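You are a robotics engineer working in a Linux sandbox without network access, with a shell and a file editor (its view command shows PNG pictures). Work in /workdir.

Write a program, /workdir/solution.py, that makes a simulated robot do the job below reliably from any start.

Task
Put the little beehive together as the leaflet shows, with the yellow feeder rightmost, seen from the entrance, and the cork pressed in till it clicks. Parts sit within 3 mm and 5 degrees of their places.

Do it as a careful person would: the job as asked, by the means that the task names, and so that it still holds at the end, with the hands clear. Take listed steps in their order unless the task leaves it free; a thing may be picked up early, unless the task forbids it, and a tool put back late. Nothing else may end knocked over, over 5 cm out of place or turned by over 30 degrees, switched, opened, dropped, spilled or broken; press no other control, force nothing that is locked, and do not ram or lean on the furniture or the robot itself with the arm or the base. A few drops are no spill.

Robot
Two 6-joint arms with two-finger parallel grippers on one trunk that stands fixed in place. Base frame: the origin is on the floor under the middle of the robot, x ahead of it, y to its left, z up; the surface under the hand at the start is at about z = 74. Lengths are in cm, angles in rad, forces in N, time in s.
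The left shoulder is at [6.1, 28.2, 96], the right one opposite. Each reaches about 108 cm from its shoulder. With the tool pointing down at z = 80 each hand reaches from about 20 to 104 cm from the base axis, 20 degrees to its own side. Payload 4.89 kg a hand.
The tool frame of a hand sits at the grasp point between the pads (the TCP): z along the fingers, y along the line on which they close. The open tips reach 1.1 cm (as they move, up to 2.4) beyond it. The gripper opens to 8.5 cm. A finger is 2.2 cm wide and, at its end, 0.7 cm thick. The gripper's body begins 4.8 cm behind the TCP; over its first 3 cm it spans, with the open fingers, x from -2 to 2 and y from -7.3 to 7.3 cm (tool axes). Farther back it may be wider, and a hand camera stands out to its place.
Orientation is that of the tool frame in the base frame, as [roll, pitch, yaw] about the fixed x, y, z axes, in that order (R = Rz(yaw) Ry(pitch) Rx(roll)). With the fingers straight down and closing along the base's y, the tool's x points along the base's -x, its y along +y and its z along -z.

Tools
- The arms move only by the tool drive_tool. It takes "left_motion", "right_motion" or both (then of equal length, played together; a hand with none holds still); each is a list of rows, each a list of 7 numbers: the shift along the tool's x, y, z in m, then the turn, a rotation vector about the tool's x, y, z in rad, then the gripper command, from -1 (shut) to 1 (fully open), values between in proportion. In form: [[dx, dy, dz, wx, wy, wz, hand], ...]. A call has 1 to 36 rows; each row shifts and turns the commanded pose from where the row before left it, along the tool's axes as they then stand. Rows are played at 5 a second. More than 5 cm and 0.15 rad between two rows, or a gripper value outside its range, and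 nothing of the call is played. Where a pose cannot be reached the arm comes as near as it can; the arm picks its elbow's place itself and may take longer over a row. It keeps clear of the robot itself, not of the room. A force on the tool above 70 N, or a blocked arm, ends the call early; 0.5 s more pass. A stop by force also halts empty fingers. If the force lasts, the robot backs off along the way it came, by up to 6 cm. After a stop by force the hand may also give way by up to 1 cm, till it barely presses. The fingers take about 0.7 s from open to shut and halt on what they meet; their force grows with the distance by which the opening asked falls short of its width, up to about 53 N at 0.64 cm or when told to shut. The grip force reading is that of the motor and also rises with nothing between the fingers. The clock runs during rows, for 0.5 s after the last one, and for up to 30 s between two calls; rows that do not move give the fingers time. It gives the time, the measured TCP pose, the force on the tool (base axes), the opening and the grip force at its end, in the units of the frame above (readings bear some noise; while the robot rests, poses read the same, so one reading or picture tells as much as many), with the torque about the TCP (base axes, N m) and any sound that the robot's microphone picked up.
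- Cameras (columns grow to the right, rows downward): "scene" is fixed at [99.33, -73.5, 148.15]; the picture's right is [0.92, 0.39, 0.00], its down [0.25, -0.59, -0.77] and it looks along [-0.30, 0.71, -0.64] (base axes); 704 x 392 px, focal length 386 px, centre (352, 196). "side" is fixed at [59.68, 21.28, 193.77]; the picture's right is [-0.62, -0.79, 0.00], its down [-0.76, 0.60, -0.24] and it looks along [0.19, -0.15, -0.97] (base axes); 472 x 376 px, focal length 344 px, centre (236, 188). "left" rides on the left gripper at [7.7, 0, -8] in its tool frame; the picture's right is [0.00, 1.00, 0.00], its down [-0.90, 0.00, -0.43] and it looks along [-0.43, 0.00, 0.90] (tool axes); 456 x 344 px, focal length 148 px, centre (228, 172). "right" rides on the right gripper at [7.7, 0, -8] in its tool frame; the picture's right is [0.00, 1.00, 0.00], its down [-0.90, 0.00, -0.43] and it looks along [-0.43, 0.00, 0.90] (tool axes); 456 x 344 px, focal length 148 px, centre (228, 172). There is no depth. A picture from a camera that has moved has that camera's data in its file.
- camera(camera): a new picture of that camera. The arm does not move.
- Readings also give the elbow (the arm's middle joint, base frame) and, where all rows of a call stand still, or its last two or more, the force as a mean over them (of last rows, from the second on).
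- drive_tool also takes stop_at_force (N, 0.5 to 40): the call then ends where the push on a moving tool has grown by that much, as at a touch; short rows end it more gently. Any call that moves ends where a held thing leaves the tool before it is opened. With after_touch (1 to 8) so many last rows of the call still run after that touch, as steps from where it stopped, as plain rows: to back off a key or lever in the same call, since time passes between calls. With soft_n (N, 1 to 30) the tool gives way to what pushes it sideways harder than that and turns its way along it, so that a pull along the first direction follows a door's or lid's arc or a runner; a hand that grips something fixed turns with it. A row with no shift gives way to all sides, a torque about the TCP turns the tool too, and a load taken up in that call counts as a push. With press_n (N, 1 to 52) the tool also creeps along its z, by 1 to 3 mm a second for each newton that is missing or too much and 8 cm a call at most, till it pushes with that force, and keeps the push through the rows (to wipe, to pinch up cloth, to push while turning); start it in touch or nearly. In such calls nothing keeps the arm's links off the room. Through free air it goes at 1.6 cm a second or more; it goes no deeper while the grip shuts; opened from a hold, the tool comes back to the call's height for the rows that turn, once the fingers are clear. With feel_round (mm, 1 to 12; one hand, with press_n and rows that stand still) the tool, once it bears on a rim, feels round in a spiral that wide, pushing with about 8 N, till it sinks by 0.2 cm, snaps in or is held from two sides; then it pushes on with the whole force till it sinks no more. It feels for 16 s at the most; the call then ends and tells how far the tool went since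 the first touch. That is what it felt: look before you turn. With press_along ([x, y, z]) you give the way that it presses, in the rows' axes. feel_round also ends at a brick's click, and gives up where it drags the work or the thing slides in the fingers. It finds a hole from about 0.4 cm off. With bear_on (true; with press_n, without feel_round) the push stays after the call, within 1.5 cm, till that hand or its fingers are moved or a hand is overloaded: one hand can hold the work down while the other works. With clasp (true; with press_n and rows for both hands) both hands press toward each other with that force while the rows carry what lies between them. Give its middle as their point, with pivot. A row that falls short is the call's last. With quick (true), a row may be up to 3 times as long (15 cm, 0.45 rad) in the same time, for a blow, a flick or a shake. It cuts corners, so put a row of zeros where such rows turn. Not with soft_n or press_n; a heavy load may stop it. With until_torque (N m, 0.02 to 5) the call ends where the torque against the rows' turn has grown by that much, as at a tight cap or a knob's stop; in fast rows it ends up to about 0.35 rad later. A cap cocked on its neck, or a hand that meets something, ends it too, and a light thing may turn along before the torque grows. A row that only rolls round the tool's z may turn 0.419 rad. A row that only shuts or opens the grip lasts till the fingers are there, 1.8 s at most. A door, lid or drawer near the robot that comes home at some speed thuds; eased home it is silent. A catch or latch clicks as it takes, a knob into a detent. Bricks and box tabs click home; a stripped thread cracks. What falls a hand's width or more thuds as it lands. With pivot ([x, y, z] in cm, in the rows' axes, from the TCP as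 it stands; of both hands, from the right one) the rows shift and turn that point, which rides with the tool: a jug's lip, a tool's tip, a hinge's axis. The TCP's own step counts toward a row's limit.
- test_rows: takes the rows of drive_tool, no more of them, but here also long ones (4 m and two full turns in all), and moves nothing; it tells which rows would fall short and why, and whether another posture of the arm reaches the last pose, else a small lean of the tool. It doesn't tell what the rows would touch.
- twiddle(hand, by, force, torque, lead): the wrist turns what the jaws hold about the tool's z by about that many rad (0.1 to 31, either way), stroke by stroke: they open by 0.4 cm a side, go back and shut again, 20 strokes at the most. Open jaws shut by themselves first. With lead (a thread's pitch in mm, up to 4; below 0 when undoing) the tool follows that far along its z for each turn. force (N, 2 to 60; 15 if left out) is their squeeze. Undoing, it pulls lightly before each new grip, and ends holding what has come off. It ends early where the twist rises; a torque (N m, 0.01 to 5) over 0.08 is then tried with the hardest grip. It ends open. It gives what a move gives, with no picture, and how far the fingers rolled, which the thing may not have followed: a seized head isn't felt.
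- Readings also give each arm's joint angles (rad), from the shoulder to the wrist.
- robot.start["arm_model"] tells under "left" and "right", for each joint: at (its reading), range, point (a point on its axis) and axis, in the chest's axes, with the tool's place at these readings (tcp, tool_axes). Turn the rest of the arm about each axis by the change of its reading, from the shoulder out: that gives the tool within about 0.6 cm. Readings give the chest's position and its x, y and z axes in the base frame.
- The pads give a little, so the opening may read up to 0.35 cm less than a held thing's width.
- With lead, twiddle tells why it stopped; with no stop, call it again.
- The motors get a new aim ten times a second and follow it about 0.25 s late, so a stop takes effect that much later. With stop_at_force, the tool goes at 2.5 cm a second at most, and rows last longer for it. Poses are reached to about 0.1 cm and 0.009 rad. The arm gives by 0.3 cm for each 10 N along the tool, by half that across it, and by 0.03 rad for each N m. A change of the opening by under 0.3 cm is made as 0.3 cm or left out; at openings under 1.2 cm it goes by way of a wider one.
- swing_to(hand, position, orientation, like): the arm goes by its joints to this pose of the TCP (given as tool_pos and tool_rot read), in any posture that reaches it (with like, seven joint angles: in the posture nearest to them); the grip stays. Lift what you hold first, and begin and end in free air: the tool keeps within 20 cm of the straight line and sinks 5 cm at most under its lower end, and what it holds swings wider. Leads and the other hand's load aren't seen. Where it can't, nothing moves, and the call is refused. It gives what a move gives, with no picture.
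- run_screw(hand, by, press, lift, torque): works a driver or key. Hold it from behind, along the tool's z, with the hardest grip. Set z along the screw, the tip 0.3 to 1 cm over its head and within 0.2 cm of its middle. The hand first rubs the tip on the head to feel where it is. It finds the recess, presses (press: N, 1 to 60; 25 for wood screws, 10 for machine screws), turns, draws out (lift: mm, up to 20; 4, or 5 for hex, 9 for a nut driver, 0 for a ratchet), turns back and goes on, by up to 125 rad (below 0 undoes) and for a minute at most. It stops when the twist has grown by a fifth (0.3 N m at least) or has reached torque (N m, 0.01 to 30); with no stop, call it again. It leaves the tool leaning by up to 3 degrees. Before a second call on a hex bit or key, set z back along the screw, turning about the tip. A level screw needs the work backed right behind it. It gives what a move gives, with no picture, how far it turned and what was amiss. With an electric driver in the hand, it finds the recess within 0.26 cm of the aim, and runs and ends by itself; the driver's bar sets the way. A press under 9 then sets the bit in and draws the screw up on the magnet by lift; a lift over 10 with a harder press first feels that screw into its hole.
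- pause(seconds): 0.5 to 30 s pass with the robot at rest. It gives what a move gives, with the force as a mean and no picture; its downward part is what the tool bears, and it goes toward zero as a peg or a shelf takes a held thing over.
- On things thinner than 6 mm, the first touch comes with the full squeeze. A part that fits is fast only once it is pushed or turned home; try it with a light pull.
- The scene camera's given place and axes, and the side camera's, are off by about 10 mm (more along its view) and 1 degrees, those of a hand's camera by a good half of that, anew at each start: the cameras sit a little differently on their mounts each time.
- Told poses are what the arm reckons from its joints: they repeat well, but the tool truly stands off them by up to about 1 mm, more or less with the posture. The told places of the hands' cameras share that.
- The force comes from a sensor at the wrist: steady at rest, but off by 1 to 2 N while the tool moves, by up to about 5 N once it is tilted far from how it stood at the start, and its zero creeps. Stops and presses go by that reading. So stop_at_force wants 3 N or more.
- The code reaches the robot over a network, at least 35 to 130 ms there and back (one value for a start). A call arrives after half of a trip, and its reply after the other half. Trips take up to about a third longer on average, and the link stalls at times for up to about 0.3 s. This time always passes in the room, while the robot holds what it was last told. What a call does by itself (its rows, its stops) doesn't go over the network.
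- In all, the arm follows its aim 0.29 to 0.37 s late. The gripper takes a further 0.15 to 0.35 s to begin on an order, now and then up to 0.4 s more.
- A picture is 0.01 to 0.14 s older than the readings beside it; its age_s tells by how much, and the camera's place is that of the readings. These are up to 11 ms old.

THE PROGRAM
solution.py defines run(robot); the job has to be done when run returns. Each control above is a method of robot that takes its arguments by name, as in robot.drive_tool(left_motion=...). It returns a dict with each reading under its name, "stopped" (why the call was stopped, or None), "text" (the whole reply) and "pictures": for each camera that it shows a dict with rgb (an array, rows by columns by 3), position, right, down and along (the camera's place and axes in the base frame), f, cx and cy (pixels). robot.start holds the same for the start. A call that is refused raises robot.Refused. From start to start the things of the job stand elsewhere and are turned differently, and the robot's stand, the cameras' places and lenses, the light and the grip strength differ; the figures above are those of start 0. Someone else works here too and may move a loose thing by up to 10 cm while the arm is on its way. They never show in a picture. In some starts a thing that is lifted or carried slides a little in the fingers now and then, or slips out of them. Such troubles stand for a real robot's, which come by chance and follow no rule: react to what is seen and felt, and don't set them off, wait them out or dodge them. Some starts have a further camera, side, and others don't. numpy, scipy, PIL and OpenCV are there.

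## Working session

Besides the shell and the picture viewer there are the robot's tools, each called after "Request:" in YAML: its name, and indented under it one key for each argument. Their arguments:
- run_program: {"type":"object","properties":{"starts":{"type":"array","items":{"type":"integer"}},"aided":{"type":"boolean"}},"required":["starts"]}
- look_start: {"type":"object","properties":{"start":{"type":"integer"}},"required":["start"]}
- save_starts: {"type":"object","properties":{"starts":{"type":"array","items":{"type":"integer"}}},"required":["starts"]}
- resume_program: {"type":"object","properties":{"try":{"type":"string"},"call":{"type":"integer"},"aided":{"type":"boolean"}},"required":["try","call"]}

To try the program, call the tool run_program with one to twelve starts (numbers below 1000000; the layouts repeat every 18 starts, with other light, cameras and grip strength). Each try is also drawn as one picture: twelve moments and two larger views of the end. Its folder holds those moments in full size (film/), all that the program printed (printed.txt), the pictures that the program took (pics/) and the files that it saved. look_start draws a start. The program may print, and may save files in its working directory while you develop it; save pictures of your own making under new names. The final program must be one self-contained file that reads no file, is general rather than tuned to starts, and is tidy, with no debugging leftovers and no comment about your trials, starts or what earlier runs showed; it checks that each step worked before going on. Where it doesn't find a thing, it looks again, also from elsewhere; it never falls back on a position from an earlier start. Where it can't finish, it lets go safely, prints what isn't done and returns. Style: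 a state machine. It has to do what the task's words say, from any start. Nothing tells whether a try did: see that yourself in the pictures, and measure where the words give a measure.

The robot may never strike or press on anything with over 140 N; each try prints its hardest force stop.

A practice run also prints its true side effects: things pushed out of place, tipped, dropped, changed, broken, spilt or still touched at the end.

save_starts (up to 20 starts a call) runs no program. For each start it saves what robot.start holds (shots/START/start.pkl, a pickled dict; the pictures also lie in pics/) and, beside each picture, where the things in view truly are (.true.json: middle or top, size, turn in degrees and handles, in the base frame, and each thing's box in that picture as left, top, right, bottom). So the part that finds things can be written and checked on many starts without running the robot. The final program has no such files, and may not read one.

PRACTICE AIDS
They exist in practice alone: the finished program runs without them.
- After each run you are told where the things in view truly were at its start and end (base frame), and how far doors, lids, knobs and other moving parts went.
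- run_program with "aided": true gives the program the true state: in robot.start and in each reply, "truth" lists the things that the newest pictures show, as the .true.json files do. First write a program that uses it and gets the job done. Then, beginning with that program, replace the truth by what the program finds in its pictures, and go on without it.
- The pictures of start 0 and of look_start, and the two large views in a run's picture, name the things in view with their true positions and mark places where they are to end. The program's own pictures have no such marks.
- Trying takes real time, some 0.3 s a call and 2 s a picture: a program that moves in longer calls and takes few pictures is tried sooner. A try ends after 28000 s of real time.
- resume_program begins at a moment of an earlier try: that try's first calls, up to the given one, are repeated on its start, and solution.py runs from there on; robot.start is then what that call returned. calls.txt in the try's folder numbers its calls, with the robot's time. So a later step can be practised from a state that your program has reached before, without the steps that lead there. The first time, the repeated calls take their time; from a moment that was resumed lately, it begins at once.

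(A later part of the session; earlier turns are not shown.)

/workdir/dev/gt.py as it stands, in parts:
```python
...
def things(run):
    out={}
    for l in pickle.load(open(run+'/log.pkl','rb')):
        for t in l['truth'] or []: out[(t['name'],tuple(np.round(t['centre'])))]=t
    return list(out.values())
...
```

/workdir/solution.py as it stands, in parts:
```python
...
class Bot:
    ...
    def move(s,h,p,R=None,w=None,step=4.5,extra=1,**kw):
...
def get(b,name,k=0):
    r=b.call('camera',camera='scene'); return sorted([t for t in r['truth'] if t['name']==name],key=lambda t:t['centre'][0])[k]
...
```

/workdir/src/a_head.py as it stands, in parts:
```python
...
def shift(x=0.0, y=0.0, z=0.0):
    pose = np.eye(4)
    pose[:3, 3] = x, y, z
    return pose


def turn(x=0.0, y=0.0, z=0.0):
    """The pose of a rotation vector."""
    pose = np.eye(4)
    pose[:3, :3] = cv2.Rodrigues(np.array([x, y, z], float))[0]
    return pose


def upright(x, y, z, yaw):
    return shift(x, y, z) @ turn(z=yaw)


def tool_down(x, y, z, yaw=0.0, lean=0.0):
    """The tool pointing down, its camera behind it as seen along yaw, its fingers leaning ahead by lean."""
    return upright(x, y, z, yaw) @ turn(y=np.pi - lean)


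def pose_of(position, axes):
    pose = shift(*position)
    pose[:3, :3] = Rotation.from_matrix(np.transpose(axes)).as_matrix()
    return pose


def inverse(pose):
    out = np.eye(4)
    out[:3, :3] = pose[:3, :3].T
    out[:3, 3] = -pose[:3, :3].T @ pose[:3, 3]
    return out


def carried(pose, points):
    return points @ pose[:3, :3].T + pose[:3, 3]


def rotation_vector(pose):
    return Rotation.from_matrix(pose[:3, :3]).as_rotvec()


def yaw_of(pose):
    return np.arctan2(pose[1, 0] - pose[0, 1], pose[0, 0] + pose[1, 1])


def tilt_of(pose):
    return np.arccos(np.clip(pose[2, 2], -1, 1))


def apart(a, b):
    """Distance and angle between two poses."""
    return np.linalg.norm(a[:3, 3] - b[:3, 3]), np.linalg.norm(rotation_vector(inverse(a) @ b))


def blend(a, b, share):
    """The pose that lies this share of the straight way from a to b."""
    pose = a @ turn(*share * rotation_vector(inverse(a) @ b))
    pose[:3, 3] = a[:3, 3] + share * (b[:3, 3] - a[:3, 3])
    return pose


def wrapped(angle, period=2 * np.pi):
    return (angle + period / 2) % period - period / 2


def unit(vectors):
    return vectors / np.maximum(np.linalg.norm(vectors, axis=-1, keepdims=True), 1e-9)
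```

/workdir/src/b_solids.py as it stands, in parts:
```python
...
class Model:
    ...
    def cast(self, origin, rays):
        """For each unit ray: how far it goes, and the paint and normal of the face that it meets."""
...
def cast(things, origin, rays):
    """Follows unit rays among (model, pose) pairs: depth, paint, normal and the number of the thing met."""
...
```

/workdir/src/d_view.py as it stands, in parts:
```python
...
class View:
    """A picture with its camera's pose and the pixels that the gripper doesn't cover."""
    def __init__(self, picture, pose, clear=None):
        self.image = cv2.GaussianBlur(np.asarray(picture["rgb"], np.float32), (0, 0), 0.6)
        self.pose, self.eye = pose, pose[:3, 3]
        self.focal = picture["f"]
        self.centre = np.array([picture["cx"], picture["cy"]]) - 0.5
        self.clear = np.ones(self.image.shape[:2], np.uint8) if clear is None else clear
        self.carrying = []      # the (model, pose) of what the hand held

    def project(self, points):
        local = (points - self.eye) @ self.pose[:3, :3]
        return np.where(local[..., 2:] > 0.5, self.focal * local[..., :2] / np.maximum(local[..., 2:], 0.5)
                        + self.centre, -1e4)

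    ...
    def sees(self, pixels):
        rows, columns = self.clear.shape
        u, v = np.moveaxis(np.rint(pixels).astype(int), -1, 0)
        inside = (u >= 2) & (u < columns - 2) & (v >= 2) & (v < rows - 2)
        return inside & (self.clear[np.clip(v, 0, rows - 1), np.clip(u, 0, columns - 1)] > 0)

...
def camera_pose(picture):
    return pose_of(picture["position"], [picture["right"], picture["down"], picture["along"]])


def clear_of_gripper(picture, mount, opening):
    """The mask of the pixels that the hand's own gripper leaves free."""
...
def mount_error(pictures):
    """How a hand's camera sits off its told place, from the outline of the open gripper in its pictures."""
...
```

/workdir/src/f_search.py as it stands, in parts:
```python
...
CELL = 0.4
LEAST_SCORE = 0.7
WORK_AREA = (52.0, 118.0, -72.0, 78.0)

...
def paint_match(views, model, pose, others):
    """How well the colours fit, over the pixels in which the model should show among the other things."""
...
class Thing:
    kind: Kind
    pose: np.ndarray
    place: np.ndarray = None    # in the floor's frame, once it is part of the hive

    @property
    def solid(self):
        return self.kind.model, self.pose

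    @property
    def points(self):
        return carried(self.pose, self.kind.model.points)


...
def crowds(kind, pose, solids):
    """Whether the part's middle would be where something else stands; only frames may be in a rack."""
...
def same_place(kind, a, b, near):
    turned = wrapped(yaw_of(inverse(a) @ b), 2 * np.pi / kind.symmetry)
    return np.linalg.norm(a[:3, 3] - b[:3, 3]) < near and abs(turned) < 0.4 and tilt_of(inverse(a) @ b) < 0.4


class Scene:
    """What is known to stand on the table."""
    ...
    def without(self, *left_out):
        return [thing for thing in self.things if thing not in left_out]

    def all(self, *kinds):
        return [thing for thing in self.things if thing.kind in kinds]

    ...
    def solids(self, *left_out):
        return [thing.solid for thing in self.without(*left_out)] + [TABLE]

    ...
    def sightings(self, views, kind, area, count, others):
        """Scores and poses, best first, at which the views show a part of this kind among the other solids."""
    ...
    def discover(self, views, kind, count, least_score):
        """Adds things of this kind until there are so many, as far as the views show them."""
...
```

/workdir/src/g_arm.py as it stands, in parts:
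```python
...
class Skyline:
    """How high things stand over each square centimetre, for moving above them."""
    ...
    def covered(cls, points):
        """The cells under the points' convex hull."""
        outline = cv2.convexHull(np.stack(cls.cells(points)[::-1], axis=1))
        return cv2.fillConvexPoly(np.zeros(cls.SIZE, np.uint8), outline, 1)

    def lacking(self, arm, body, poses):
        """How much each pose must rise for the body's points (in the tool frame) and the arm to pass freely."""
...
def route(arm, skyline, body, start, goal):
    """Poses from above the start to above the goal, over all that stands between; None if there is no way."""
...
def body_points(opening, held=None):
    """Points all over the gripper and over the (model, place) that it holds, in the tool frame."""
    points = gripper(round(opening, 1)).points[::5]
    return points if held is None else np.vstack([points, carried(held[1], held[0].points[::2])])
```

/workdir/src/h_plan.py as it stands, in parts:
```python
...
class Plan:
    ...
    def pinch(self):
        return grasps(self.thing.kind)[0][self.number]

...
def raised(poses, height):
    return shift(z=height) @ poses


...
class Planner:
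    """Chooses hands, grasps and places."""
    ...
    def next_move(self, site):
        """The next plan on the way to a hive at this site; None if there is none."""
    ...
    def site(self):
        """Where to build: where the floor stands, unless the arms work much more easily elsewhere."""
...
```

```bash
cd /workdir && cat > src/i_hand.py <<'E'


# ---------------------------------------------------------------------------------------- hands

ROWS_A_CALL = 36
ROW_TURN = 0.13


class Trouble(Exception):
    """Something went otherwise than planned."""


def evenly(path, step):
    """Poses along a path that lie no more than a step and a row's turn apart."""
    spans = [max(distance / step, angle / ROW_TURN) + 1e-6 for distance, angle in map(apart, path, path[1:])]
    ends = np.r_[0, np.cumsum(spans)]
    places = np.interp(np.linspace(0, ends[-1], int(ends[-1]) + 2)[1:], ends, np.arange(len(path)))
    before = np.minimum(places.astype(int), len(path) - 2)
    return [blend(path[index], path[index + 1], place - index) for place, index in zip(places, before)]


class Hand:
    """Drives one arm with its gripper, and takes its camera's pictures."""

    def __init__(self, robot, name):
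        self.robot, self.name, self.reading = robot, name, robot.start
        self.arm = Arm(robot.start, name)
        self.rest = tool_down(*self.arm.base[:2] * [1, 1.1] + [50, 0], TABLE_HEIGHT + 34)
        self.mount_error = np.eye(4)
        self.opening = FULL_OPENING     # as last asked
        self.held = None                # the thing in the fingers
        self.hold = None                # its pose in the tool frame

    def read(self, quantity):
        return np.array(self.reading[f"{self.name}_{quantity}"], float)

    @property
    def pose(self):
        return pose_of(self.read("tool_pos"), Rotation.from_euler("xyz", self.read("tool_rot")).as_matrix().T)

    @property
    def width(self):
        return float(np.clip(self.read("width"), 0, FULL_OPENING))

    @property
    def body(self):
        return body_points(max(self.width, self.opening), self.held and (self.held.kind.model, self.hold))

    def play(self, steps, **options):
        """One call of drive_tool, with a row for each of these changes of pose; True if a touch ended it."""
        command = 2 * self.opening / FULL_OPENING - 1
        rows = [[*map(float, step[:3, 3] / 100), *map(float, rotation_vector(step)), command] for step in steps]
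        self.reading = self.robot.drive_tool(**{f"{self.name}_motion": rows}, **options)
        stopped = self.reading["stopped"]
        if self.held:
            self.held.pose = self.pose @ self.hold
            if self.width < 0.6 or "left the tool" in (stopped or ""):
                raise Trouble(f"the {self.held.kind.name} left the fingers")
        if stopped and "as much as was asked" not in stopped:
            raise Trouble(stopped)
        return bool(stopped)

    def follow(self, poses, step=3.5, **options):
        """Moves along the poses and comes to rest; True if a touch ended the move."""
        while poses:
            path = evenly([self.pose] + poses, step)
            path, poses = [self.pose] + path[:ROWS_A_CALL - 1], path[ROWS_A_CALL - 1:]
            steps = [inverse(a) @ b for a, b in zip(path, path[1:])]
            if self.play(steps + [np.eye(4)] * (not poses), **options):
                return True
            distance, angle = apart(self.pose, path[-1])
            if distance > 1 or angle > 0.08:
                raise Trouble(f"the {self.name} arm fell short of its pose")
        return False

    def feel(self, pose, force=5.0, step=0.45):
        """Goes straight toward the pose until it touches something; True if it did."""
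        return self.follow([pose], step, stop_at_force=force)

    def travel(self, goal, skyline):
        """Goes over all that stands in the way, to the goal or as near above it as is free."""
        way = route(self.arm, skyline, self.body, self.pose, goal)
        if way is None:
            raise Trouble(f"there is no way for the {self.name} arm")
        if way[0][2, 3] > self.pose[2, 3] + 0.3:
            self.follow(way[:1], step=2)
        self.follow(way[1:])

    def set_opening(self, opening):
        if opening != self.opening:
            self.opening = opening
            self.play([np.eye(4)] * 2)

    def let_go(self, opening):
        self.held = None
        self.set_opening(opening)

    def picture(self):
        return self.robot.camera(camera=self.name)["pictures"][self.name]

    def view_of(self, picture, opening):
        clear = clear_of_gripper(picture, CAMERA_MOUNT @ self.mount_error, opening)
        return View(picture, camera_pose(picture) @ self.mount_error, clear)

    def look(self):
        return self.view_of(self.picture(), self.width)

    def vantage(self, near, points, skyline, solids):
        """A pose beside this one, and turned as it is, from which the camera sees most of the points."""
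        offsets = [(0, 0, 0)] + [(reach * np.cos(angle), reach * np.sin(angle), 0) for reach in (6, 12, 18)
                                 for angle in np.arange(12) * np.pi / 6]
        poses = np.array([shift(*offset) @ near for offset in offsets])
        poses[:, 2, 3] += skyline.lacking(self.arm, self.body, poses)
        points = points[np.random.default_rng(0).permutation(len(points))[:150]]
        blank = self.view_of(self.robot.start["pictures"][self.name], self.width)
        scores = []
        for pose, strain in zip(poses, self.arm.strain(poses)):
            blank.pose = pose @ CAMERA_MOUNT
            sight = points[blank.sees(blank.project(points))] - blank.eye
            distances = np.linalg.norm(sight, axis=1)
            held = [(self.held.kind.model, pose @ self.hold)] if self.held else []
            seen = cast(held + solids, blank.eye, unit(sight))[0] > distances - 0.1
            scores.append((1 / np.maximum(distances[seen], 14)).sum() / (1 + strain / 4) + 1e-3 * np.isfinite(strain))
        return poses[np.argmax(scores)]
E
cat > src/j_machine.py <<'E'


# -------------------------------------------------------------------------------- state machine

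TOUR = ((72, 8, 0.0), (88, 8, 0.2), (88, 56, 0.2), (72, 56, 0.0))    # x, y and lean of the left hand's viewpoints
SURE_SCORE, FAIR_SCORE = 0.95, 0.8
GOOD_MATCH, LEAST_MATCH = 0.55, 0.35
MOST_ATTEMPTS = 10      # at one step
SEAT_FORCE, CORK_FORCE = 6.0, 52.0


class State(enum.Enum):
    SURVEY = enum.auto()        # look over the table and find the parts
    SEARCH = enum.auto()        # look again, from elsewhere, for what is missing
    PLAN = enum.auto()          # choose the next part, hand, grasp and goal
    APPROACH = enum.auto()      # go over the part and see where it stands now
    GRASP = enum.auto()
    CARRY = enum.auto()
    SEAT = enum.auto()          # lower the part into its place and let go
    PRESS = enum.auto()         # push the cork home
    CHECK = enum.auto()         # see whether the part sits where it should
    RECOVER = enum.auto()       # take stock after trouble
    FINISH = enum.auto()
    DONE = enum.auto()


def levelled(thing):
    """The thing's pose, set upright on its support if it is nearly so, and the leeway for fitting it from there."""
    height = thing.pose[2, 3] - TABLE_HEIGHT
    level = min(thing.kind.levels, key=lambda each: abs(each - height))
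    if abs(level - height) > 0.45 or tilt_of(thing.pose) > 0.08:
        return thing.pose, (0.8, 0.8, 0.5, 0.06, 0.06, 0.1)
    give = (0.25, 0.03, 0.03) if thing.kind in RACK_OF else (0.08, 0.005, 0.005)
    return upright(*thing.pose[:2, 3], TABLE_HEIGHT + level, yaw_of(thing.pose)), (0.8, 0.8, *give, 0.1)


class Builder:
    """Builds the hive.  Each state is a method that returns the next state."""

    def __init__(self, robot):
        self.hands = [Hand(robot, name) for name in HANDS]
        self.scene = Scene()
        self.planner = Planner([hand.arm for hand in self.hands], self.scene)
        self.site = None        # where the hive is to stand
        self.plan = None
        self.views = []         # of the hive, taken on the way to it
        self.attempts = 0       # since the hive last grew
        self.problem = None

    def run(self):
        state = State.SURVEY
        while state is not State.DONE:
            try:
                state = getattr(self, state.name.lower())()
            except (Trouble, self.hands[0].robot.Refused) as trouble:
                self.problem, self.attempts = str(trouble), self.attempts + 1
                state = State.DONE if state is State.FINISH else State.RECOVER

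    @property
    def hand(self):
        return self.hands[self.plan.side]

    @property
    def goal(self):
        return self.plan.goal if self.plan.place is None else self.scene.floor.pose @ self.plan.place

    @property
    def skyline(self):
        return Skyline(self.scene.without(*(hand.held for hand in self.hands)))

    def missing(self):
        return [kind for kind, count in INVENTORY.items() if kind.pinches and len(self.scene.all(kind)) < count]

    def take_turn(self, hand):
        """Sends the other hand out of this one's way."""
        for other in self.hands:
            if other is not hand and apart(other.pose, other.rest)[0] > 2:
                other.travel(other.rest, self.skyline)

    # ---- seeing

    def locate(self, thing, views):
        """Updates a loose thing's pose from close views; False if they don't show it."""
        model, others = thing.kind.model, self.scene.solids(thing)
        guess, leeway = levelled(thing)
        found = fit(views, [(model, np.eye(4))], guess, others, leeway, (12, 5, 2))
        if found.match < GOOD_MATCH:
            x, y = thing.pose[:2, 3]
            twins = [twin.solid for twin in self.scene.all(thing.kind) if twin is not thing]
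            for _, pose in self.scene.sightings(views, thing.kind, (x - 14, x + 14, y - 14, y + 14), 1, others)[:2]:
                other = fit(views, [(model, np.eye(4))], pose, others, leeway, (5, 2))
                if other.match > max(found.match + 0.1, GOOD_MATCH) and not crowds(thing.kind, other.pose, twins):
                    found = other
        if found.match < LEAST_MATCH or paint_match(views, model, found.pose, others) < 0.3:
            return False
        thing.pose = found.pose
        return True

    def look_holding(self):
        """Takes a picture, and sees in it how the part now sits in the fingers."""
        hand, thing, view = self.hand, self.hand.held, self.hand.look()
        found = fit([view], [(thing.kind.model, hand.hold)], hand.pose, self.scene.solids(thing),
                    (0.8, 0.08, 0.8, 0.03, 0.12, 0.02), (16, 6, 2))
        if found.match < LEAST_MATCH:
            raise Trouble(f"the {thing.kind.name} isn't seen in the fingers")
        thing.pose = found.pose @ hand.hold
        hand.hold = inverse(hand.pose) @ thing.pose
        view.carrying = [thing.solid]
        return view

    def locate_hive(self, views):
        """Updates the hive's pose from close views of its top tiers."""
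        hive = sorted(self.scene.hive, key=lambda thing: -thing.points[:, 2].max())
        top = [thing for thing in hive if thing.points[:, 2].max() > hive[0].points[:, 2].max() - 9]
        others = self.scene.solids(*top, *(hand.held for hand in self.hands))
        middle = shift(z=hive[0].points[:, 2].max() - TABLE_HEIGHT)
        group = [(thing.kind.model, inverse(middle) @ thing.place) for thing in top]
        guess = upright(*self.scene.floor.pose[:2, 3], TABLE_HEIGHT, yaw_of(self.scene.floor.pose)) @ middle
        found = fit(views, group, guess, others, (0.7, 0.7, 0.1, 0.003, 0.003, 0.06), (10, 4, 2))
        if found.match < LEAST_MATCH:
            raise Trouble("the hive isn't seen where it stood")
        for thing in hive:
            thing.pose = found.pose @ inverse(middle) @ thing.place

    def view_point(self, near):
        """A pose for the hand, near this one, with a good view of the hive's top."""
        points = np.vstack([thing.points for thing in self.scene.hive])
        points = points[points[:, 2] > points[:, 2].max() - 3]
        return self.hand.vantage(near, points, self.skyline, [thing.solid for thing in self.scene.hive])

    # ---- states

    def survey(self):
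        views = []
        for hand, offset in zip(self.hands, (0, -64)):
            hand.set_opening(FULL_OPENING)
            pictures = [hand.picture()]
            self.take_turn(hand)
            for x, y, lean in TOUR if offset == 0 else TOUR[::-1]:
                hand.follow([tool_down(x, y + offset, TABLE_HEIGHT + 26.5, 0, lean)], step=4.5)
                pictures.append(hand.picture())
            hand.mount_error = mount_error(pictures)[0]
            views += [hand.view_of(picture, FULL_OPENING) for picture in pictures]
        for kind, count in INVENTORY.items():
            self.scene.discover(views, kind, count, SURE_SCORE if kind.pinches else FAIR_SCORE)
        return State.SEARCH if self.missing() else State.PLAN

    def search(self):
        x, y = self.plan.thing.pose[:2, 3] if self.plan else (80, 0)
        spots = [(x - 10, y), (x - 4, y + 12), (x - 4, y - 12)]
        spots += [(x, y) for y in (50, 30, 10, -10, -30, -50) for x in (68, 90)]
        views = []
        for number, (x, y) in enumerate(spots):
            hand = self.hands[int(y < 0)]
            poses = np.array([tool_down(x - back, y, TABLE_HEIGHT + 22, 0, 0.25) for back in range(0, 40, 4)])
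            poses[:, 2, 3] += self.skyline.lacking(hand.arm, hand.body, poses)
            self.take_turn(hand)
            hand.travel(poses[np.argmin(hand.arm.strain(poses))], self.skyline)
            hand.set_opening(FULL_OPENING)
            views.append(hand.look())
            for kind in self.missing() if number % 3 == 2 else ():
                self.scene.discover(views, kind, INVENTORY[kind], SURE_SCORE if number < len(spots) - 1 else FAIR_SCORE)
            if not self.missing():
                return State.PLAN
        self.problem = "not found: " + ", ".join(kind.name for kind in self.missing())
        return State.FINISH

    def plan_next(self):
        if len(self.scene.hive) > len(STEPS) or self.attempts > MOST_ATTEMPTS:
            return State.FINISH
        if self.site is None:
            self.scene.surface = Skyline.covered(np.vstack([thing.points for thing in self.scene.things]))
            self.site = self.planner.site()
        floor = self.scene.floor
        if floor.place is None and same_place(FLOOR, floor.pose, self.site, 1.5):
            floor.place = np.eye(4)
        plan = self.planner.next_move(self.site)
        if plan is None:
            self.problem = "no grasp and no way were found for the next part"
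            return State.FINISH
        self.plan, self.attempts = plan, self.attempts + 1
        return State.APPROACH

    def approach(self):
        hand, thing, planned = self.hand, self.plan.thing, self.plan.thing.pose
        self.take_turn(hand)
        hand.travel(raised(thing.pose @ self.plan.taking, 3), self.skyline)
        hand.set_opening(self.plan.opening)
        if not self.locate(thing, [hand.look()]):
            self.scene.things.remove(thing)
            return State.SEARCH
        return State.GRASP if same_place(thing.kind, planned, thing.pose, 1.0) else State.PLAN

    def grasp(self):
        hand, plan, thing = self.hand, self.plan, self.plan.thing
        above, aim = hand.pose, thing.pose @ plan.taking
        hand.follow([raised(aim, above[2, 3] - aim[2, 3])])
        touched = hand.feel(aim, force=4) and hand.pose[2, 3] > aim[2, 3] + 0.3
        if touched or not self.locate(thing, [hand.look()]) or apart(aim, thing.pose @ plan.taking)[0] > 0.7:
            raise Trouble(f"the {thing.kind.name} wasn't between the fingers")
        if apart(hand.pose, thing.pose @ plan.taking)[0] > 0.12:
            hand.feel(thing.pose @ plan.taking, force=4)
        hand.set_opening(0)
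        if abs(hand.width - plan.pinch.width + 0.1) > 0.35:
            raise Trouble(f"the fingers didn't shut on the {thing.kind.name}")
        hand.held, hand.hold = thing, inverse(plan.grasp)
        rise = self.skyline.lacking(hand.arm, hand.body, hand.pose[None])[0]
        if hand.feel(raised(hand.pose, rise), force=14):
            raise Trouble(f"the {thing.kind.name} is caught")
        self.look_holding()
        return State.CARRY

    def carry(self):
        hand, self.views = self.hand, []
        if self.plan.place is not None:
            hand.travel(self.view_point(self.goal @ inverse(hand.hold)), self.skyline)
            self.views.append(self.look_holding())
            self.locate_hive(self.views)
        hand.travel(self.goal @ inverse(hand.hold), self.skyline)
        return State.SEAT

    def lower(self, height, nudge):
        """Lines the held part up by sight and lowers it to this height over its goal; returns how high it ended."""
        hand = self.hand
        self.views = self.views[:1] + [self.look_holding()]
        if self.plan.place is not None:
            self.locate_hive(self.views)
        aim = shift(*nudge) @ self.goal @ inverse(hand.hold)
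        hand.feel(raised(aim, hand.pose[2, 3] - aim[2, 3]), SEAT_FORCE)
        slow = max(height, 1.5)
        if not hand.feel(raised(aim, slow), SEAT_FORCE) and height < slow:
            hand.feel(raised(aim, height), SEAT_FORCE, step=0.2)
        return hand.pose[2, 3] - aim[2, 3]

    def seat(self):
        hand, kind = self.hand, self.plan.thing.kind
        if kind in RACK_OF and self.plan.place is not None:
            self.lower(2.8, np.zeros(3))
        nudge = np.zeros(3)
        for _ in range(7):
            height = self.lower(-0.5, nudge)
            if height < (0.6 if kind is CORK else 0.25) or self.plan.place is None:
                break
            hand.feel(raised(hand.pose, 1.2), force=14)
        else:
            raise Trouble(f"the {kind.name} doesn't go into its place")
        hand.let_go(self.plan.release)
        hand.feel(raised(hand.pose, 3), force=8)
        return State.PRESS if kind is CORK and self.plan.place is not None else State.CHECK

    def press(self):
        hand = self.hand
        hand.set_opening(0)
        top = self.goal @ shift(z=-0.5) @ self.plan.grasp
        hand.feel(top, force=4, step=0.3)
        down = list(map(float, -UP @ hand.pose[:3, :3]))
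        hand.play([np.eye(4)] * 15, press_n=CORK_FORCE, press_along=down)
        hand.follow([raised(hand.pose, 3)], step=1)
        return State.CHECK

    def check(self):
        hand, plan, thing = self.hand, self.plan, self.plan.thing
        views = [hand.look()]
        if plan.place is None:
            if not self.locate(thing, views):
                self.scene.things.remove(thing)
                return State.SEARCH
            return State.PLAN
        thing.pose = self.goal
        if thing.kind.model.high[0] > 8:
            hand.travel(self.view_point(raised(hand.pose, 2)), self.skyline)
            views.append(hand.look())
        self.locate_hive(views)
        found = fit(views, [(thing.kind.model, np.eye(4))], self.goal, self.scene.solids(thing),
                    (0.6, 0.6, 0.8, 0.06, 0.06, 0.06 * (thing.kind is not CORK)), (10, 4, 2))
        thing.pose = found.pose
        off = carried(found.pose, thing.kind.model.points) - carried(self.goal, thing.kind.model.points)
        self.off = found.match, off.mean(axis=0), off[:, 2].max()
        if found.match > LEAST_MATCH and np.linalg.norm(off.mean(axis=0)) < 0.3 and off[:, 2].max() < 0.4:
            thing.pose, thing.place, self.attempts = self.goal, plan.place, 0
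        return State.PLAN

    def recover(self):
        return State.FINISH

    def finish(self):
        for hand in self.hands:
            if not hand.held:
                hand.travel(hand.rest, self.skyline)
        left = [kind.name for kind, _ in STEPS[max(len(self.scene.hive) - 1, 0):]]
        print(f"Not done ({self.problem}): {', '.join(left)}" if left else "The hive is built.")
        return State.DONE


def run(robot):
    Builder(robot).run()
E
python3 - <<'E'
def sub(f,a,b,n=1):
    s=open(f).read(); assert a in s,(f,a); open(f,'w').write(s.replace(a,b,n))
sub('src/d_view.py','''        self.pose, self.eye = pose, pose[:3, 3]
''','''        self.pose = pose
''')
sub('src/d_view.py','''    def project(self, points):''','''    @property
    def eye(self):
        return self.pose[:3, 3]

    def project(self, points):''')
sub('src/f_search.py','LEAST_SCORE = 0.7\n','')
s=open('src/j_machine.py').read().replace('State.PLAN','State.CHOOSE').replace('    PLAN = enum.auto()          #','    CHOOSE = enum.auto()        #').replace('def plan_next','def choose');open('src/j_machine.py','w').write(s)
E
cat > dev/debug.py <<'E'


# ================= DEBUG
import pickle as _pk, time as _tm
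np.set_printoptions(precision=2, suppress=True, linewidth=200)
_B = []; _LOG = []; _TRUTH = [None]; _N = [0]; _T0 = _tm.time(); _F = []
_NAMES = {'hive floor':FLOOR,'entrance block':BLOCK,'deep hive box':DEEP_BOX,'deep frame':DEEP_FRAME,'frame feeder':FEEDER,'queen excluder':EXCLUDER,'shallow hive box':SHALLOW_BOX,'shallow frame':SHALLOW_FRAME,'inner cover':COVER,'cork bung':CORK,'hive roof':ROOF}
def _say(*a):
    if not _F: _F.append(open('trace.txt', 'w'))
    print(*a, file=_F[0], flush=True)
def _six(T): return np.r_[T[:3, 3], np.degrees(rotation_vector(T))]
def _err(kind, pose):
    c = carried(pose, kind.model.middle)
    T = [t for t in _TRUTH[0] or [] if _NAMES.get(t['name']) is kind]
    if not T: return ''
    t = min(T, key=lambda t: np.linalg.norm(t['centre'] - c))
    return f"err {c - t['centre']} yaw {np.degrees(wrapped(yaw_of(pose) - np.radians(t['yaw']), np.pi)):.1f} tilt {np.degrees(tilt_of(pose)):.1f}/{t['tilt']}"
class _Spy:
    def __init__(s, robot): s.r = robot; s.start = robot.start; s.Refused = robot.Refused
    def __getattr__(s, name):
        def call(**kw):
            r = getattr(s.r, name)(**kw); _N[0] += 1
            if name == 'camera': _TRUTH[0] = r.get('truth'); return r
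            for h in HANDS:
                if h + '_motion' in kw:
                    extra = [l for l in r['text'].split('\n') if not l.startswith(('left_', 'right_', 'chest', 'time_s', 'left joints', 'right joints', 'truth'))]
                    extra = [l.replace('the force on the tool changed by as much as was asked; the commanded pose now lies on the row\'s line, as far along as the tool got', 'TOUCH') for l in extra]
                    _say(f"    #{_N[0]} t{r['time_s']:.0f} {h[0]} rows {len(kw[h + '_motion'])}", {k: v for k, v in kw.items() if 'motion' not in k} or '', r[h + '_tool_pos'], 'w', r[h + '_width'], 'F', r[h + '_wrist_force'], 'T', r[h + '_torque'], *extra)
            return r
        return call
_fit = fit
def fit(views, group, guess, others, leeway, reaches=(8, 3)):
    f = _fit(views, group, guess, others, leeway, reaches)
    if reaches != (8, 3):
        _say(f"      fit #{_N[0]} n{len(views)} match {f.match:.2f} len {f.length:.0f} moved {_six(inverse(guess) @ f.pose)} spread {f.spread[:3]}")
        names = {id(k.model): k.name for k in INVENTORY}; names[id(TABLE[0])] = 'table'
        pack = lambda L: [(names[id(m)], p) for m, p in L]
        _LOG.append(dict(n=_N[0], views=[(v.n, v.pose, v.opening, v.hand, v.mount, pack(v.carrying)) for v in views], group=pack(group), guess=guess, others=pack(others), leeway=leeway, reaches=reaches, pose=f.pose, match=f.match, truth=_TRUTH[0]))
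    return f
_view_of = Hand.view_of
def _vo(self, picture, opening):
    v = _view_of(self, picture, opening); v.n, v.opening, v.hand, v.mount = _N[0], opening, self.name, self.mount_error; return v
Hand.view_of = _vo
def _wrap(name, after=None):
    f = getattr(Builder, name)
    def g(self, *a):
        if after is None: _say(f"{name.upper()} #{_N[0]} real {_tm.time() - _T0:.0f}")
        try: r = f(self, *a)
        except Exception as e:
            if after is None: _say('  TROUBLE', repr(e)); print(f'#{_N[0]}', name, 'TROUBLE', repr(e)[:150])
            raise
        if after: after(self, r, *a)
        elif name == 'choose' and r is State.APPROACH:
            p = self.plan; _say(f"== {p.thing.kind.name} at {_six(p.thing.pose)} {HANDS[p.side]} lean {np.degrees(tilt_of(p.grasp @ turn(y=np.pi))):.0f} cant {np.degrees(apart(p.grasp, p.taking)[1]):.0f} {p.pinch} open {p.opening}/{p.release} cost {p.cost:.1f} -> {'hive' if p.place is not None else 'table'} {_six(p.goal)} attempt {self.attempts}")
        elif name == 'check' and self.plan.place is not None:
            _say('  CHECK', self.plan.thing.kind.name, getattr(self, 'off', ''), 'OK' if self.plan.thing.place is not None else 'BAD', _err(self.plan.thing.kind, self.plan.thing.pose))
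        elif name == 'survey':
            for t in self.scene.things: _say('  ', t.kind.name, _six(t.pose))
        _pk.dump(_LOG, open('fits.pkl', 'wb')) if name in ('check', 'finish', 'recover') else None
        return r
    setattr(Builder, name, g)
for _s in State:
    if _s is not State.DONE: _wrap(_s.name.lower())
_wrap('locate', lambda s, r, t, v: _say('      locate', t.kind.name, r, _err(t.kind, t.pose)))
_wrap('look_holding', lambda s, r: _say('      hold', _six(s.hand.hold @ s.plan.grasp), _err(s.hand.held.kind, s.hand.held.pose)))
_wrap('locate_hive', lambda s, r, v: _say('      hive', _six(s.scene.floor.pose), [_err(t.kind, t.pose) for t in sorted(s.scene.hive, key=lambda t: t.points[:, 2].max())][-1]))
_wrap('lower', lambda s, r, *a: _say(f'      lower {a} -> {r:.2f}'))
def run(robot):
    Builder(_Spy(robot)).run()
    print('calls', _N[0], 'real', round(_tm.time() - _T0))
E
cat > build.sh <<'E'
#!/bin/sh
cd /workdir; cat src/[a-z]_*.py > solution.py
[ "$1" = final ] || cat dev/debug.py >> solution.py
python3 -c "import solution" && rm -rf __pycache__ && wc -l solution.py
E
chmod +x build.sh && ./build.sh
```

```text
1731 solution.py
```

Request:
run_program:
  starts: [0,20,28]
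  aided: true

```text
start 0: the program ran to its end; ended at 105 s after 47 calls; force stops 0; side effects: none; picture: runs/008_start0/film.png
truly, at the start (base frame, cm): hive floor middle [81.9, 9.7, 75.9], turned -85.0 degrees; entrance block middle [99.5, 5.3, 75.0], turned 68.0 degrees; deep hive box middle [96.0, 53.5, 79.8], turned 87.0 degrees; deep frame middle [68.6, 49.2, 80.5], turned -8.0 degrees; deep frame middle [77.2, 48.0, 80.5], turned -8.0 degrees; deep frame middle [81.4, 47.4, 80.5], turned -8.0 degrees; frame feeder middle [72.9, 48.6, 80.5], turned -8.0 degrees; queen excluder middle [72.3, 30.8, 75.5], turned 0.0 degrees; shallow hive box middle [94.8, -31.6, 78.2], turned 112.0 degrees; shallow frame middle [67.0, -32.8, 78.9], turned 12.0 degrees; shallow frame middle [71.2, -31.9, 78.9], turned 12.0 degrees; shallow frame middle [75.5, -31.0, 78.9], turned 12.0 degrees; shallow frame middle [95.6, -13.3, 77.3], turned 45.0 degrees; inner cover middle [93.3, 28.4, 75.5], turned -2.0 degrees; hive roof middle [72.4, -13.3, 76.7], turned 5.0 degrees; cork bung middle [89.0, -3.9, 75.1], turned 4.0 degrees
truly, at the end (base frame, cm): hive floor middle [71.5, 5.9, 75.9], turned 90.0 degrees; entrance block middle [99.5, 5.3, 75.0], turned 68.0 degrees; deep hive box middle [96.0, 53.5, 79.8], turned 87.0 degrees; deep frame middle [68.6, 49.2, 80.5], turned -8.0 degrees; deep frame middle [77.2, 48.0, 80.5], turned -8.0 degrees; deep frame middle [81.4, 47.4, 80.5], turned -8.0 degrees; frame feeder middle [72.9, 48.6, 80.5], turned -8.0 degrees; queen excluder middle [72.3, 30.8, 75.5], turned 0.0 degrees; shallow hive box middle [94.8, -31.6, 78.2], turned 112.0 degrees; shallow frame middle [67.0, -32.8, 78.9],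 turned 12.0 degrees; shallow frame middle [71.2, -31.9, 78.9], turned 12.0 degrees; shallow frame middle [75.5, -31.0, 78.9], turned 12.0 degrees; shallow frame middle [95.6, -13.3, 77.3], turned 45.0 degrees; inner cover middle [93.3, 28.4, 75.5], turned -2.0 degrees; hive roof middle [72.4, -13.3, 76.7], turned 5.0 degrees; cork bung middle [89.0, -3.9, 75.1], turned 4.0 degrees
#44 grasp TROUBLE Trouble("the entrance block wasn't between the fingers")
Not done (the entrance block wasn't between the fingers): entrance block, deep box, deep frame, deep frame, deep frame, feeder, queen excluder, shallow box, shallow frame, shallow frame, shallow frame, shallow frame, inner cover, cork, roof
calls 47 real 114

start 20: the program ran to its end; ended at 263 s after 187 calls; force stops 0; side effects: none; picture: runs/008_start20/film.png
truly, at the start (base frame, cm): hive floor middle [80.5, 5.4, 75.9], turned 84.0 degrees; entrance block middle [63.2, -0.9, 75.0], turned -89.0 degrees; deep hive box middle [101.1, 49.0, 79.8], turned 103.0 degrees; deep frame middle [70.6, 43.7, 80.5], turned -20.0 degrees; deep frame middle [78.7, 40.8, 80.5], turned -20.0 degrees; deep frame middle [82.7, 39.3, 80.5], turned -20.0 degrees; frame feeder middle [74.6, 42.2, 80.5], turned -20.0 degrees; queen excluder middle [73.3, 24.0, 75.5], turned 0.0 degrees; shallow hive box middle [97.1, -35.0, 78.2], turned -151.0 degrees; shallow frame middle [68.1, -31.9, 78.9], turned -10.0 degrees; shallow frame middle [72.4, -32.6, 78.9], turned -10.0 degrees; shallow frame middle [76.6, -33.4, 78.9], turned -10.0 degrees; shallow frame middle [93.2, -16.9, 77.3], turned 144.0 degrees; inner cover middle [105.0, 18.4, 75.5], turned 2.0 degrees; hive roof middle [72.7, -14.8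, 76.7], turned 3.0 degrees; cork bung middle [65.0, 12.0, 75.1], turned 175.0 degrees
truly, at the end (base frame, cm): hive floor middle [80.6, 5.3, 75.9], turned 84.0 degrees; entrance block middle [85.4, 4.7, 76.2], turned -96.0 degrees; deep hive box middle [101.1, 49.0, 79.8], turned 103.0 degrees; deep frame middle [70.6, 43.7, 80.5], turned -20.0 degrees; deep frame middle [78.7, 40.8, 80.5], turned -20.0 degrees; deep frame middle [82.7, 39.3, 80.5], turned -20.0 degrees; frame feeder middle [74.6, 42.2, 80.5], turned -20.0 degrees; queen excluder middle [73.3, 24.0, 75.5], turned 0.0 degrees; shallow hive box middle [97.1, -35.0, 78.2], turned -151.0 degrees; shallow frame middle [68.1, -31.9, 78.9], turned -10.0 degrees; shallow frame middle [72.4, -32.6, 78.9], turned -10.0 degrees; shallow frame middle [76.6, -33.4, 78.9], turned -10.0 degrees; shallow frame middle [93.2, -16.9, 77.3], turned 144.0 degrees; inner cover middle [105.0, 18.4, 75.5], turned 2.0 degrees; hive roof middle [72.7, -14.8, 76.7], turned 3.0 degrees; cork bung middle [65.0, 12.0, 75.1], turned 175.0 degrees
#184 grasp TROUBLE Trouble("the entrance block wasn't between the fingers")
Not done (the entrance block wasn't between the fingers): entrance block, deep box, deep frame, deep frame, deep frame, feeder, queen excluder, shallow box, shallow frame, shallow frame, shallow frame, shallow frame, inner cover, cork, roof
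calls 187 real 230

start 28: the program ran to its end; ended at 147 s after 95 calls; force stops 0; side effects: none; picture: runs/008_start28/film.png
truly, at the start (base frame, cm): hive floor middle [79.0, 0.3, 75.9], turned -92.0 degrees; entrance block middle [65.4, 1.9, 75.0], turned 78.0 degrees; deep hive box middle [96.2, 40.9, 79.8], turned 113.0 degrees; deep frame middle [65.6, 37.4, 80.5], turned 2.0 degrees; deep frame middle [74.1, 37.7, 80.5], turned 2.0 degrees; deep frame middle [78.4, 37.9, 80.5], turned 2.0 degrees; frame feeder middle [69.8, 37.5, 80.5], turned 2.0 degrees; queen excluder middle [73.5, 20.7, 75.5], turned 11.0 degrees; shallow hive box middle [98.7, -20.3, 78.2], turned -105.0 degrees; shallow frame middle [65.2, -35.5, 78.9], turned 2.0 degrees; shallow frame middle [74.2, -46.3, 77.3], turned -82.0 degrees; shallow frame middle [88.9, -41.0, 77.3], turned -139.0 degrees; shallow frame middle [78.1, -35.1, 78.9], turned 2.0 degrees; inner cover middle [98.6, 19.5, 75.5], turned -9.0 degrees; hive roof middle [74.5, -19.5, 76.7], turned 0.0 degrees; cork bung middle [102.0, -4.4, 75.1], turned 71.0 degrees
truly, at the end (base frame, cm): hive floor middle [79.0, 0.3, 75.9], turned -92.0 degrees; entrance block middle [72.4, 0.0, 75.8], turned -176.0 degrees; deep hive box middle [96.2, 40.9, 79.8], turned 113.0 degrees; deep frame middle [65.6, 37.4, 80.5], turned 2.0 degrees; deep frame middle [74.1, 37.7, 80.5], turned 2.0 degrees; deep frame middle [78.4, 37.9, 80.5], turned 2.0 degrees; frame feeder middle [69.8, 37.5, 80.5], turned 2.0 degrees; queen excluder middle [73.5, 20.7, 75.5], turned 11.0 degrees; shallow hive box middle [98.7, -20.3, 78.2], turned -105.0 degrees; shallow frame middle [65.2, -35.5, 78.9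], turned 2.0 degrees; shallow frame middle [74.2, -46.3, 77.3], turned -82.0 degrees; shallow frame middle [88.9, -41.0, 77.3], turned -139.0 degrees; shallow frame middle [78.1, -35.1, 78.9], turned 2.0 degrees; inner cover middle [98.6, 19.5, 75.5], turned -9.0 degrees; hive roof middle [74.5, -19.5, 76.7], turned 0.0 degrees; cork bung middle [102.0, -4.4, 75.1], turned 71.0 degrees
#94 seat TROUBLE Trouble('the entrance block left the fingers')
Not done (the entrance block left the fingers): entrance block, deep box, deep frame, deep frame, deep frame, feeder, queen excluder, shallow box, shallow frame, shallow frame, shallow frame, shallow frame, inner cover, cork, roof
calls 95 real 130
```

```bash
cd /workdir/runs && sed -n '/^CHOOSE/,$p' 008_start0/trace.txt | cut -c1-220; echo; sed -n '/^CHOOSE/,$p' 008_start20/trace.txt | cut -c1-220 | head -50
```

```text
CHOOSE #20 real 36
== floor at [ 83.45   9.85  73.98   0.07   0.02 -84.67] left lean 0 cant 0 Pinch(x=8.2, y=0, bottom=1.5999999999999996, heading=0, width=1.2, openings=(3.0, 2.0), drawback=0.0) open 3.0/3.0 cost 0.5 -> table [70.  6. 74.
APPROACH #20 real 64
    #21 t56 r rows 7  [55.96, -46.11, 107.91] w 8.51 F [0.0, -0.4, 0.1] T [0.06, -0.01, 0.0]
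    #22 t62 l rows 25  [84.43, 1.97, 80.87] w 8.51 F [0.4, 1.0, -0.4] T [-0.15, 0.04, 0.0]
    #23 t63 l rows 2  [84.44, 1.98, 80.88] w 3.04 F [-0.3, 0.7, 0.5] T [-0.11, -0.04, 0.01]
      fit #24 n1 match 0.79 len 2033 moved [-0.02 -0.02  0.07  0.19  0.19 -0.1 ] spread [0.01 0.01 0.01]
      locate floor True err [0.03 0.03 0.07] yaw 0.2 tilt 0.3/0
GRASP #24 real 81
    #25 t65 l rows 2  [84.21, 1.68, 80.83] w 3.04 F [0.0, 0.6, 0.2] T [-0.08, 0.0, 0.0]
    #26 t67 l rows 8 {'stop_at_force': 4} [84.11, 1.7, 78.12] w 3.04 F [0.9, 0.4, 0.3] T [-0.07, 0.12, 0.0]
      fit #27 n1 match 0.65 len 1793 moved [-0.02 -0.06  0.06 -0.    0.29  0.  ] spread [0.01 0.01 0.01]
      locate floor True err [-0.03  0.05  0.06] yaw 0.2 tilt 0.3/0
    #28 t69 l rows 2  [84.09, 1.69, 78.14] w 1.21 F [0.0, 0.1, 2.5] T [-0.01, 0.47, 0.03]
    #29 t72 l rows 12 {'stop_at_force': 14} [84.12, 1.66, 83.12] w 1.21 F [-0.1, 0.6, -2.7] T [-0.35, -0.07, -0.01]
      fit #30 n1 match 0.75 len 1719 moved [-0.05 -0.07  0.38  1.31 -0.37  0.29] spread [0.01 0.01 0.04]
      hold [-0.05 -0.07  0.38  1.31 -0.37  0.29] err [-0.1   0.14 -0.1 ] yaw -0.4 tilt 1.7/0
CARRY #30 real 88
    #31 t78 l rows 25  [69.9, 14.25, 85.97] w 1.21 F [0.1, -0.2, -3.4] T [0.28, 0.01, 0.01]
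SEAT #31 real 94
      fit #32 n1 match 0.74 len 1751 moved [ 0.09  0.07 -0.36 -1.34  0.19 -0.16] spread [0.01 0.01 0.04]
      hold [ 0.04  0.01  0.03 -0.03 -0.18  0.12] err [0.03 0.02 0.05] yaw -0.1 tilt 1.5/2
    #33 t79 l rows 2 {'stop_at_force': 6.0} [70.05, 14.2, 86.05] w 1.21 F [0.0, 0.5, -2.8] T [0.17, -0.01, 0.0]
    #34 t83 l rows 16 {'stop_at_force': 6.0} [70.09, 14.25, 79.54] w 1.21 F [0.3, 0.4, -2.8] T [0.2, 0.03, 0.01]
    #35 t86 l rows 11 {'stop_at_force': 6.0} [70.02, 14.15, 78.14] w 1.21 F [-0.2, 0.2, -2.1] T [0.18, 0.06, 0.04] stopped in row 11 (left hand): TOUCH
      lower (-0.5, array([0., 0., 0.])) -> 0.03
    #36 t87 l rows 2  [70.02, 14.16, 78.15] w 3.04 F [0.4, 0.7, 0.3] T [-0.11, 0.04, 0.01]
    #37 t90 l rows 8 {'stop_at_force': 8} [70.03, 14.15, 81.12] w 3.04 F [0.0, 0.9, -0.6] T [-0.13, -0.01, 0.0]
CHECK #37 real 105
      fit #38 n1 match 0.82 len 2024 moved [ 0.01 -0.01  0.07 -0.09  0.14 -0.14] spread [0.01 0.01 0.01]
      locate floor True err [-0.02  0.05  0.07] yaw -0.2 tilt 0.2/0
CHOOSE #38 real 106
== entrance block at [99.6   5.27 74.05 -0.25 -0.12 67.59] left lean 0 cant 22 Pinch(x=0, y=0, bottom=0.75, heading=1.5707963267948966, width=1.2, openings=(3.0, 2.0), drawback=0.0) open 3.0/3.0 cost 3.3 -> hive [76.39  
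APPROACH #38 real 106
    #39 t91 l rows 2  [70.02, 14.18, 82.35] w 3.04 F [0.3, 1.2, 0.5] T [-0.19, 0.02, 0.0]
    #40 t94 l rows 11  [98.98, 5.47, 80.98] w 3.04 F [0.9, 0.8, -0.6] T [-0.11, 0.06, -0.05]
      fit #41 n1 match 0.94 len 174 moved [ 0.12  0.04 -0.   -0.04 -0.06  0.21] spread [0.04 0.03 0.07]
      locate entrance block True err [ 0.1   0.09 -0.03] yaw -0.2 tilt 0.1/0
GRASP #41 real 108
    #42 t95 l rows 2  [98.96, 5.65, 80.95] w 3.04 F [0.0, 0.3, 0.3] T [-0.04, -0.01, -0.03]
    #43 t98 l rows 10 {'stop_at_force': 4} [99.0, 5.67, 77.1] w 3.04 F [0.7, -0.2, 0.5] T [0.04, 0.09, 0.01]
      fit #44 n1 match 0.90 len 297 moved [ 0.    0.02  0.01 -0.11 -0.19  0.18] spread [0.04 0.02 0.05]
      locate entrance block False err [ 0.1   0.09 -0.03] yaw -0.2 tilt 0.1/0
  TROUBLE Trouble("the entrance block wasn't between the fingers")
RECOVER #44 real 110
FINISH #44 real 110
    #45 t99 l rows 3  [99.06, 5.65, 81.04] w 3.04 F [-0.3, 0.6, 0.1] T [-0.06, -0.06, -0.03]
    #46 t104 l rows 20  [55.79, 46.0, 107.98] w 3.04 F [-0.1, -0.4, 0.0] T [0.06, -0.04, 0.0]
    #47 t105 r rows 2  [56.01, -46.19, 108.01] w 8.51 F [0.0, 0.0, 0.1] T [-0.01, 0.01, 0.0]

CHOOSE #20 real 41
== entrance block at [63.37 -0.97 74.11 -0.05 -0.04 91.36] left lean 0 cant 0 Pinch(x=0, y=0, bottom=0.75, heading=1.5707963267948966, width=1.2, openings=(3.0, 2.0), drawback=0.0) open 3.0/3.0 cost 0.0 -> hive [85.45  4
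APPROACH #20 real 45
    #21 t46 r rows 7  [56.02, -46.19, 108.07] w 8.51 F [0.6, 0.0, 0.1] T [0.0, 0.07, -0.01]
    #22 t51 l rows 17  [63.47, -0.89, 80.27] w 8.51 F [0.1, 0.2, -0.6] T [-0.03, 0.02, 0.0]
    #23 t52 l rows 2  [63.45, -0.87, 80.31] w 3.0 F [0.2, -0.1, 0.0] T [0.0, 0.04, 0.0]
      fit #24 n1 match 0.97 len 189 moved [ 0.06  0.04  0.01 -0.01 -0.05 -0.3 ] spread [0.04 0.02 0.06]
      locate entrance block True err [ 0.13 -0.01 -0.02] yaw 0.1 tilt 0.1/0
GRASP #24 real 58
    #25 t54 l rows 2  [63.35, -0.94, 80.31] w 3.0 F [0.0, 0.3, 0.0] T [-0.04, 0.02, 0.0]
    #26 t56 l rows 8 {'stop_at_force': 4} [63.33, -0.92, 77.29] w 3.0 F [0.1, 0.1, 0.5] T [-0.01, 0.02, 0.0]
      fit #27 n1 match 0.96 len 226 moved [ 0.03 -0.05 -0.01 -0.   -0.07 -0.1 ] spread [0.03 0.01 0.05]
      locate entrance block True err [ 0.18  0.02 -0.03] yaw -0.0 tilt 0.1/0
    #28 t58 l rows 2  [63.33, -0.93, 77.29] w 1.18 F [0.0, 0.0, 0.6] T [-0.01, 0.0, 0.01]
    #29 t60 l rows 6 {'stop_at_force': 14} [63.32, -0.93, 79.18] w 1.18 F [0.3, 0.0, -0.6] T [0.01, 0.05, -0.01]
      fit #30 n1 match 0.96 len 104 moved [-0.11 -0.03  0.19  0.17 -0.98 -0.24] spread [0.04 0.05 0.09]
      hold [-0.11 -0.03  0.19  0.17 -0.98 -0.24] err [ 0.05  0.12 -0.17] yaw 0.3 tilt 1.0/0
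CARRY #30 real 64
    #31 t61 l rows 2  [63.29, -0.93, 79.48] w 1.18 F [0.2, -0.2, -0.6] T [0.03, 0.02, 0.0]
    #32 t63 l rows 8  [82.37, 10.06, 83.47] w 1.18 F [-0.2, 0.2, 0.3] T [-0.03, -0.03, 0.0]
      fit #33 n1 match 0.95 len 104 moved [ 0.   -0.   -0.04  0.37  0.12  0.07] spread [0.04 0.05 0.09]
      hold [-0.1  -0.04  0.14  0.54 -0.86 -0.18] err [ 0.14  0.14 -0.13] yaw -0.0 tilt 0.7/1
      fit #33 n1 match 0.91 len 2419 moved [ 0.03 -0.04  0.1  -0.03  0.03  0.01] spread [0.01 0.01 0.01]
      hive [79.13  5.53 74.1  -0.05  0.   83.98] err [ 0.12 -0.03  0.1 ] yaw -0.0 tilt 0.0/0
    #34 t65 l rows 3  [85.47, 4.69, 83.27] w 1.18 F [-0.1, 0.1, 0.1] T [-0.01, -0.01, -0.01]
SEAT #34 real 68
      fit #35 n1 match 0.91 len 107 moved [ 0.23 -0.01 -0.48 -0.13 -1.34 -0.02] spread [0.04 0.05 0.09]
      hold [ 0.12 -0.05 -0.34  0.42 -2.19 -0.19] err [ 0.11 -0.07  0.35] yaw 0.1 tilt 1.6/1
      fit #35 n2 match 0.90 len 3876 moved [ 0.01  0.01  0.11 -0.09  0.07  0.03] spread [0.   0.01 0.01]
      hive [79.13  5.53 74.11 -0.12 -0.01 84.01] err [ 0.11 -0.02  0.11] yaw 0.0 tilt 0.1/0
    #36 t66 l rows 2 {'stop_at_force': 6.0} [85.43, 4.96, 83.3] w 1.18 F [-0.1, -0.2, 0.1] T [0.02, -0.02, 0.0]
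    #37 t69 l rows 9 {'stop_at_force': 6.0} [85.49, 5.01, 79.68] w 1.18 F [-0.2, -0.2, 0.0] T [0.02, -0.02, 0.0]
    #38 t70 l rows 11 {'stop_at_force': 6.0} [85.51, 4.98, 79.2] w 1.18 F [-0.1, -0.6, 0.4] T [0.09, -0.01, 0.0] stopped in row 6 (left hand): TOUCH
      lower (-0.5, array([0., 0., 0.])) -> 0.99
    #39 t72 l rows 4 {'stop_at_force': 14} [85.49, 5.03, 80.41] w 1.18 F [0.1, -0.1, -0.1] T [0.02, 0.03, 0.0]
      fit #40 n1 match 0.77 len 113 moved [ 0.09 -0.02 -0.04 -1.39  5.18  0.06] spread [0.05 0.05 0.09]
      hold [ 0.18 -0.08 -0.38 -0.98  2.98 -0.13] err [-0.02 -0.35  0.45] yaw 0.6 tilt 5.6/3
      fit #40 n2 match 0.86 len 4201 moved [ 0.02  0.02  0.1  -0.22  0.18  0.03] spread [0.   0.01 0.01]
      hive [79.12  5.54 74.1  -0.31 -0.02 84.04] err [ 0.11 -0.01  0.11] yaw 0.0 tilt 0.3/0
    #41 t73 l rows 2 {'stop_at_force': 6.0} [85.44, 5.05, 80.41] w 1.18 F [0.5, -0.4, -0.2] T [0.06, 0.06, 0.0]
    #42 t75 l rows 3 {'stop_at_force': 6.0} [85.37, 5.09, 79.69] w 1.18 F [0.4, 0.1, 0.0] T [-0.02, 0.05, -0.01]
    #43 t77 l rows 12 {'stop_at_force': 6.0} [85.45, 5.08, 78.99] w 1.18 F [0.1, 0.0, 0.8] T [-0.03, 0.02, 0.01] stopped in row 8 (left hand): TOUCH
      lower (-0.5, array([0., 0., 0.])) -> 0.80
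    #44 t78 l rows 4 {'stop_at_force': 14} [85.47, 5.14, 80.19] w 1.18 F [0.1, -0.4, -0.2] T [0.07, 0.02, -0.02]
      fit #45 n1 match 0.80 len 105 moved [-0.15  0.02  0.26 -0.75 -2.68  0.3 ] spread [0.05 0.05 0.11]
      hold [ 0.04 -0.06 -0.11 -1.73  0.3   0.13] err [ 0.01 -0.02  0.15] yaw -0.2 tilt 2.5/3
      fit #45 n2 match 0.67 len 4094 moved [-0.04  0.01  0.1  -0.18 -0.32  0.02] spread [0.01 0.01 0.01]
      hive [79.13  5.53 74.1   0.09 -0.39 84.06] err [ 0.01 -0.24  0.1 ] yaw -0.9 tilt 0.4/0
    #46 t80 l rows 2 {'stop_at_force': 6.0} [85.39, 4.87, 80.22] w 1.18 F [0.1, 0.2, -0.2] T [0.01, -0.01, 0.0]
    #47 t81 l rows 2 {'stop_at_force': 6.0} [85.39, 4.85, 79.87] w 1.18 F [-0.2, 0.0, 0.4] T [0.0, -0.02, -0.01]
```

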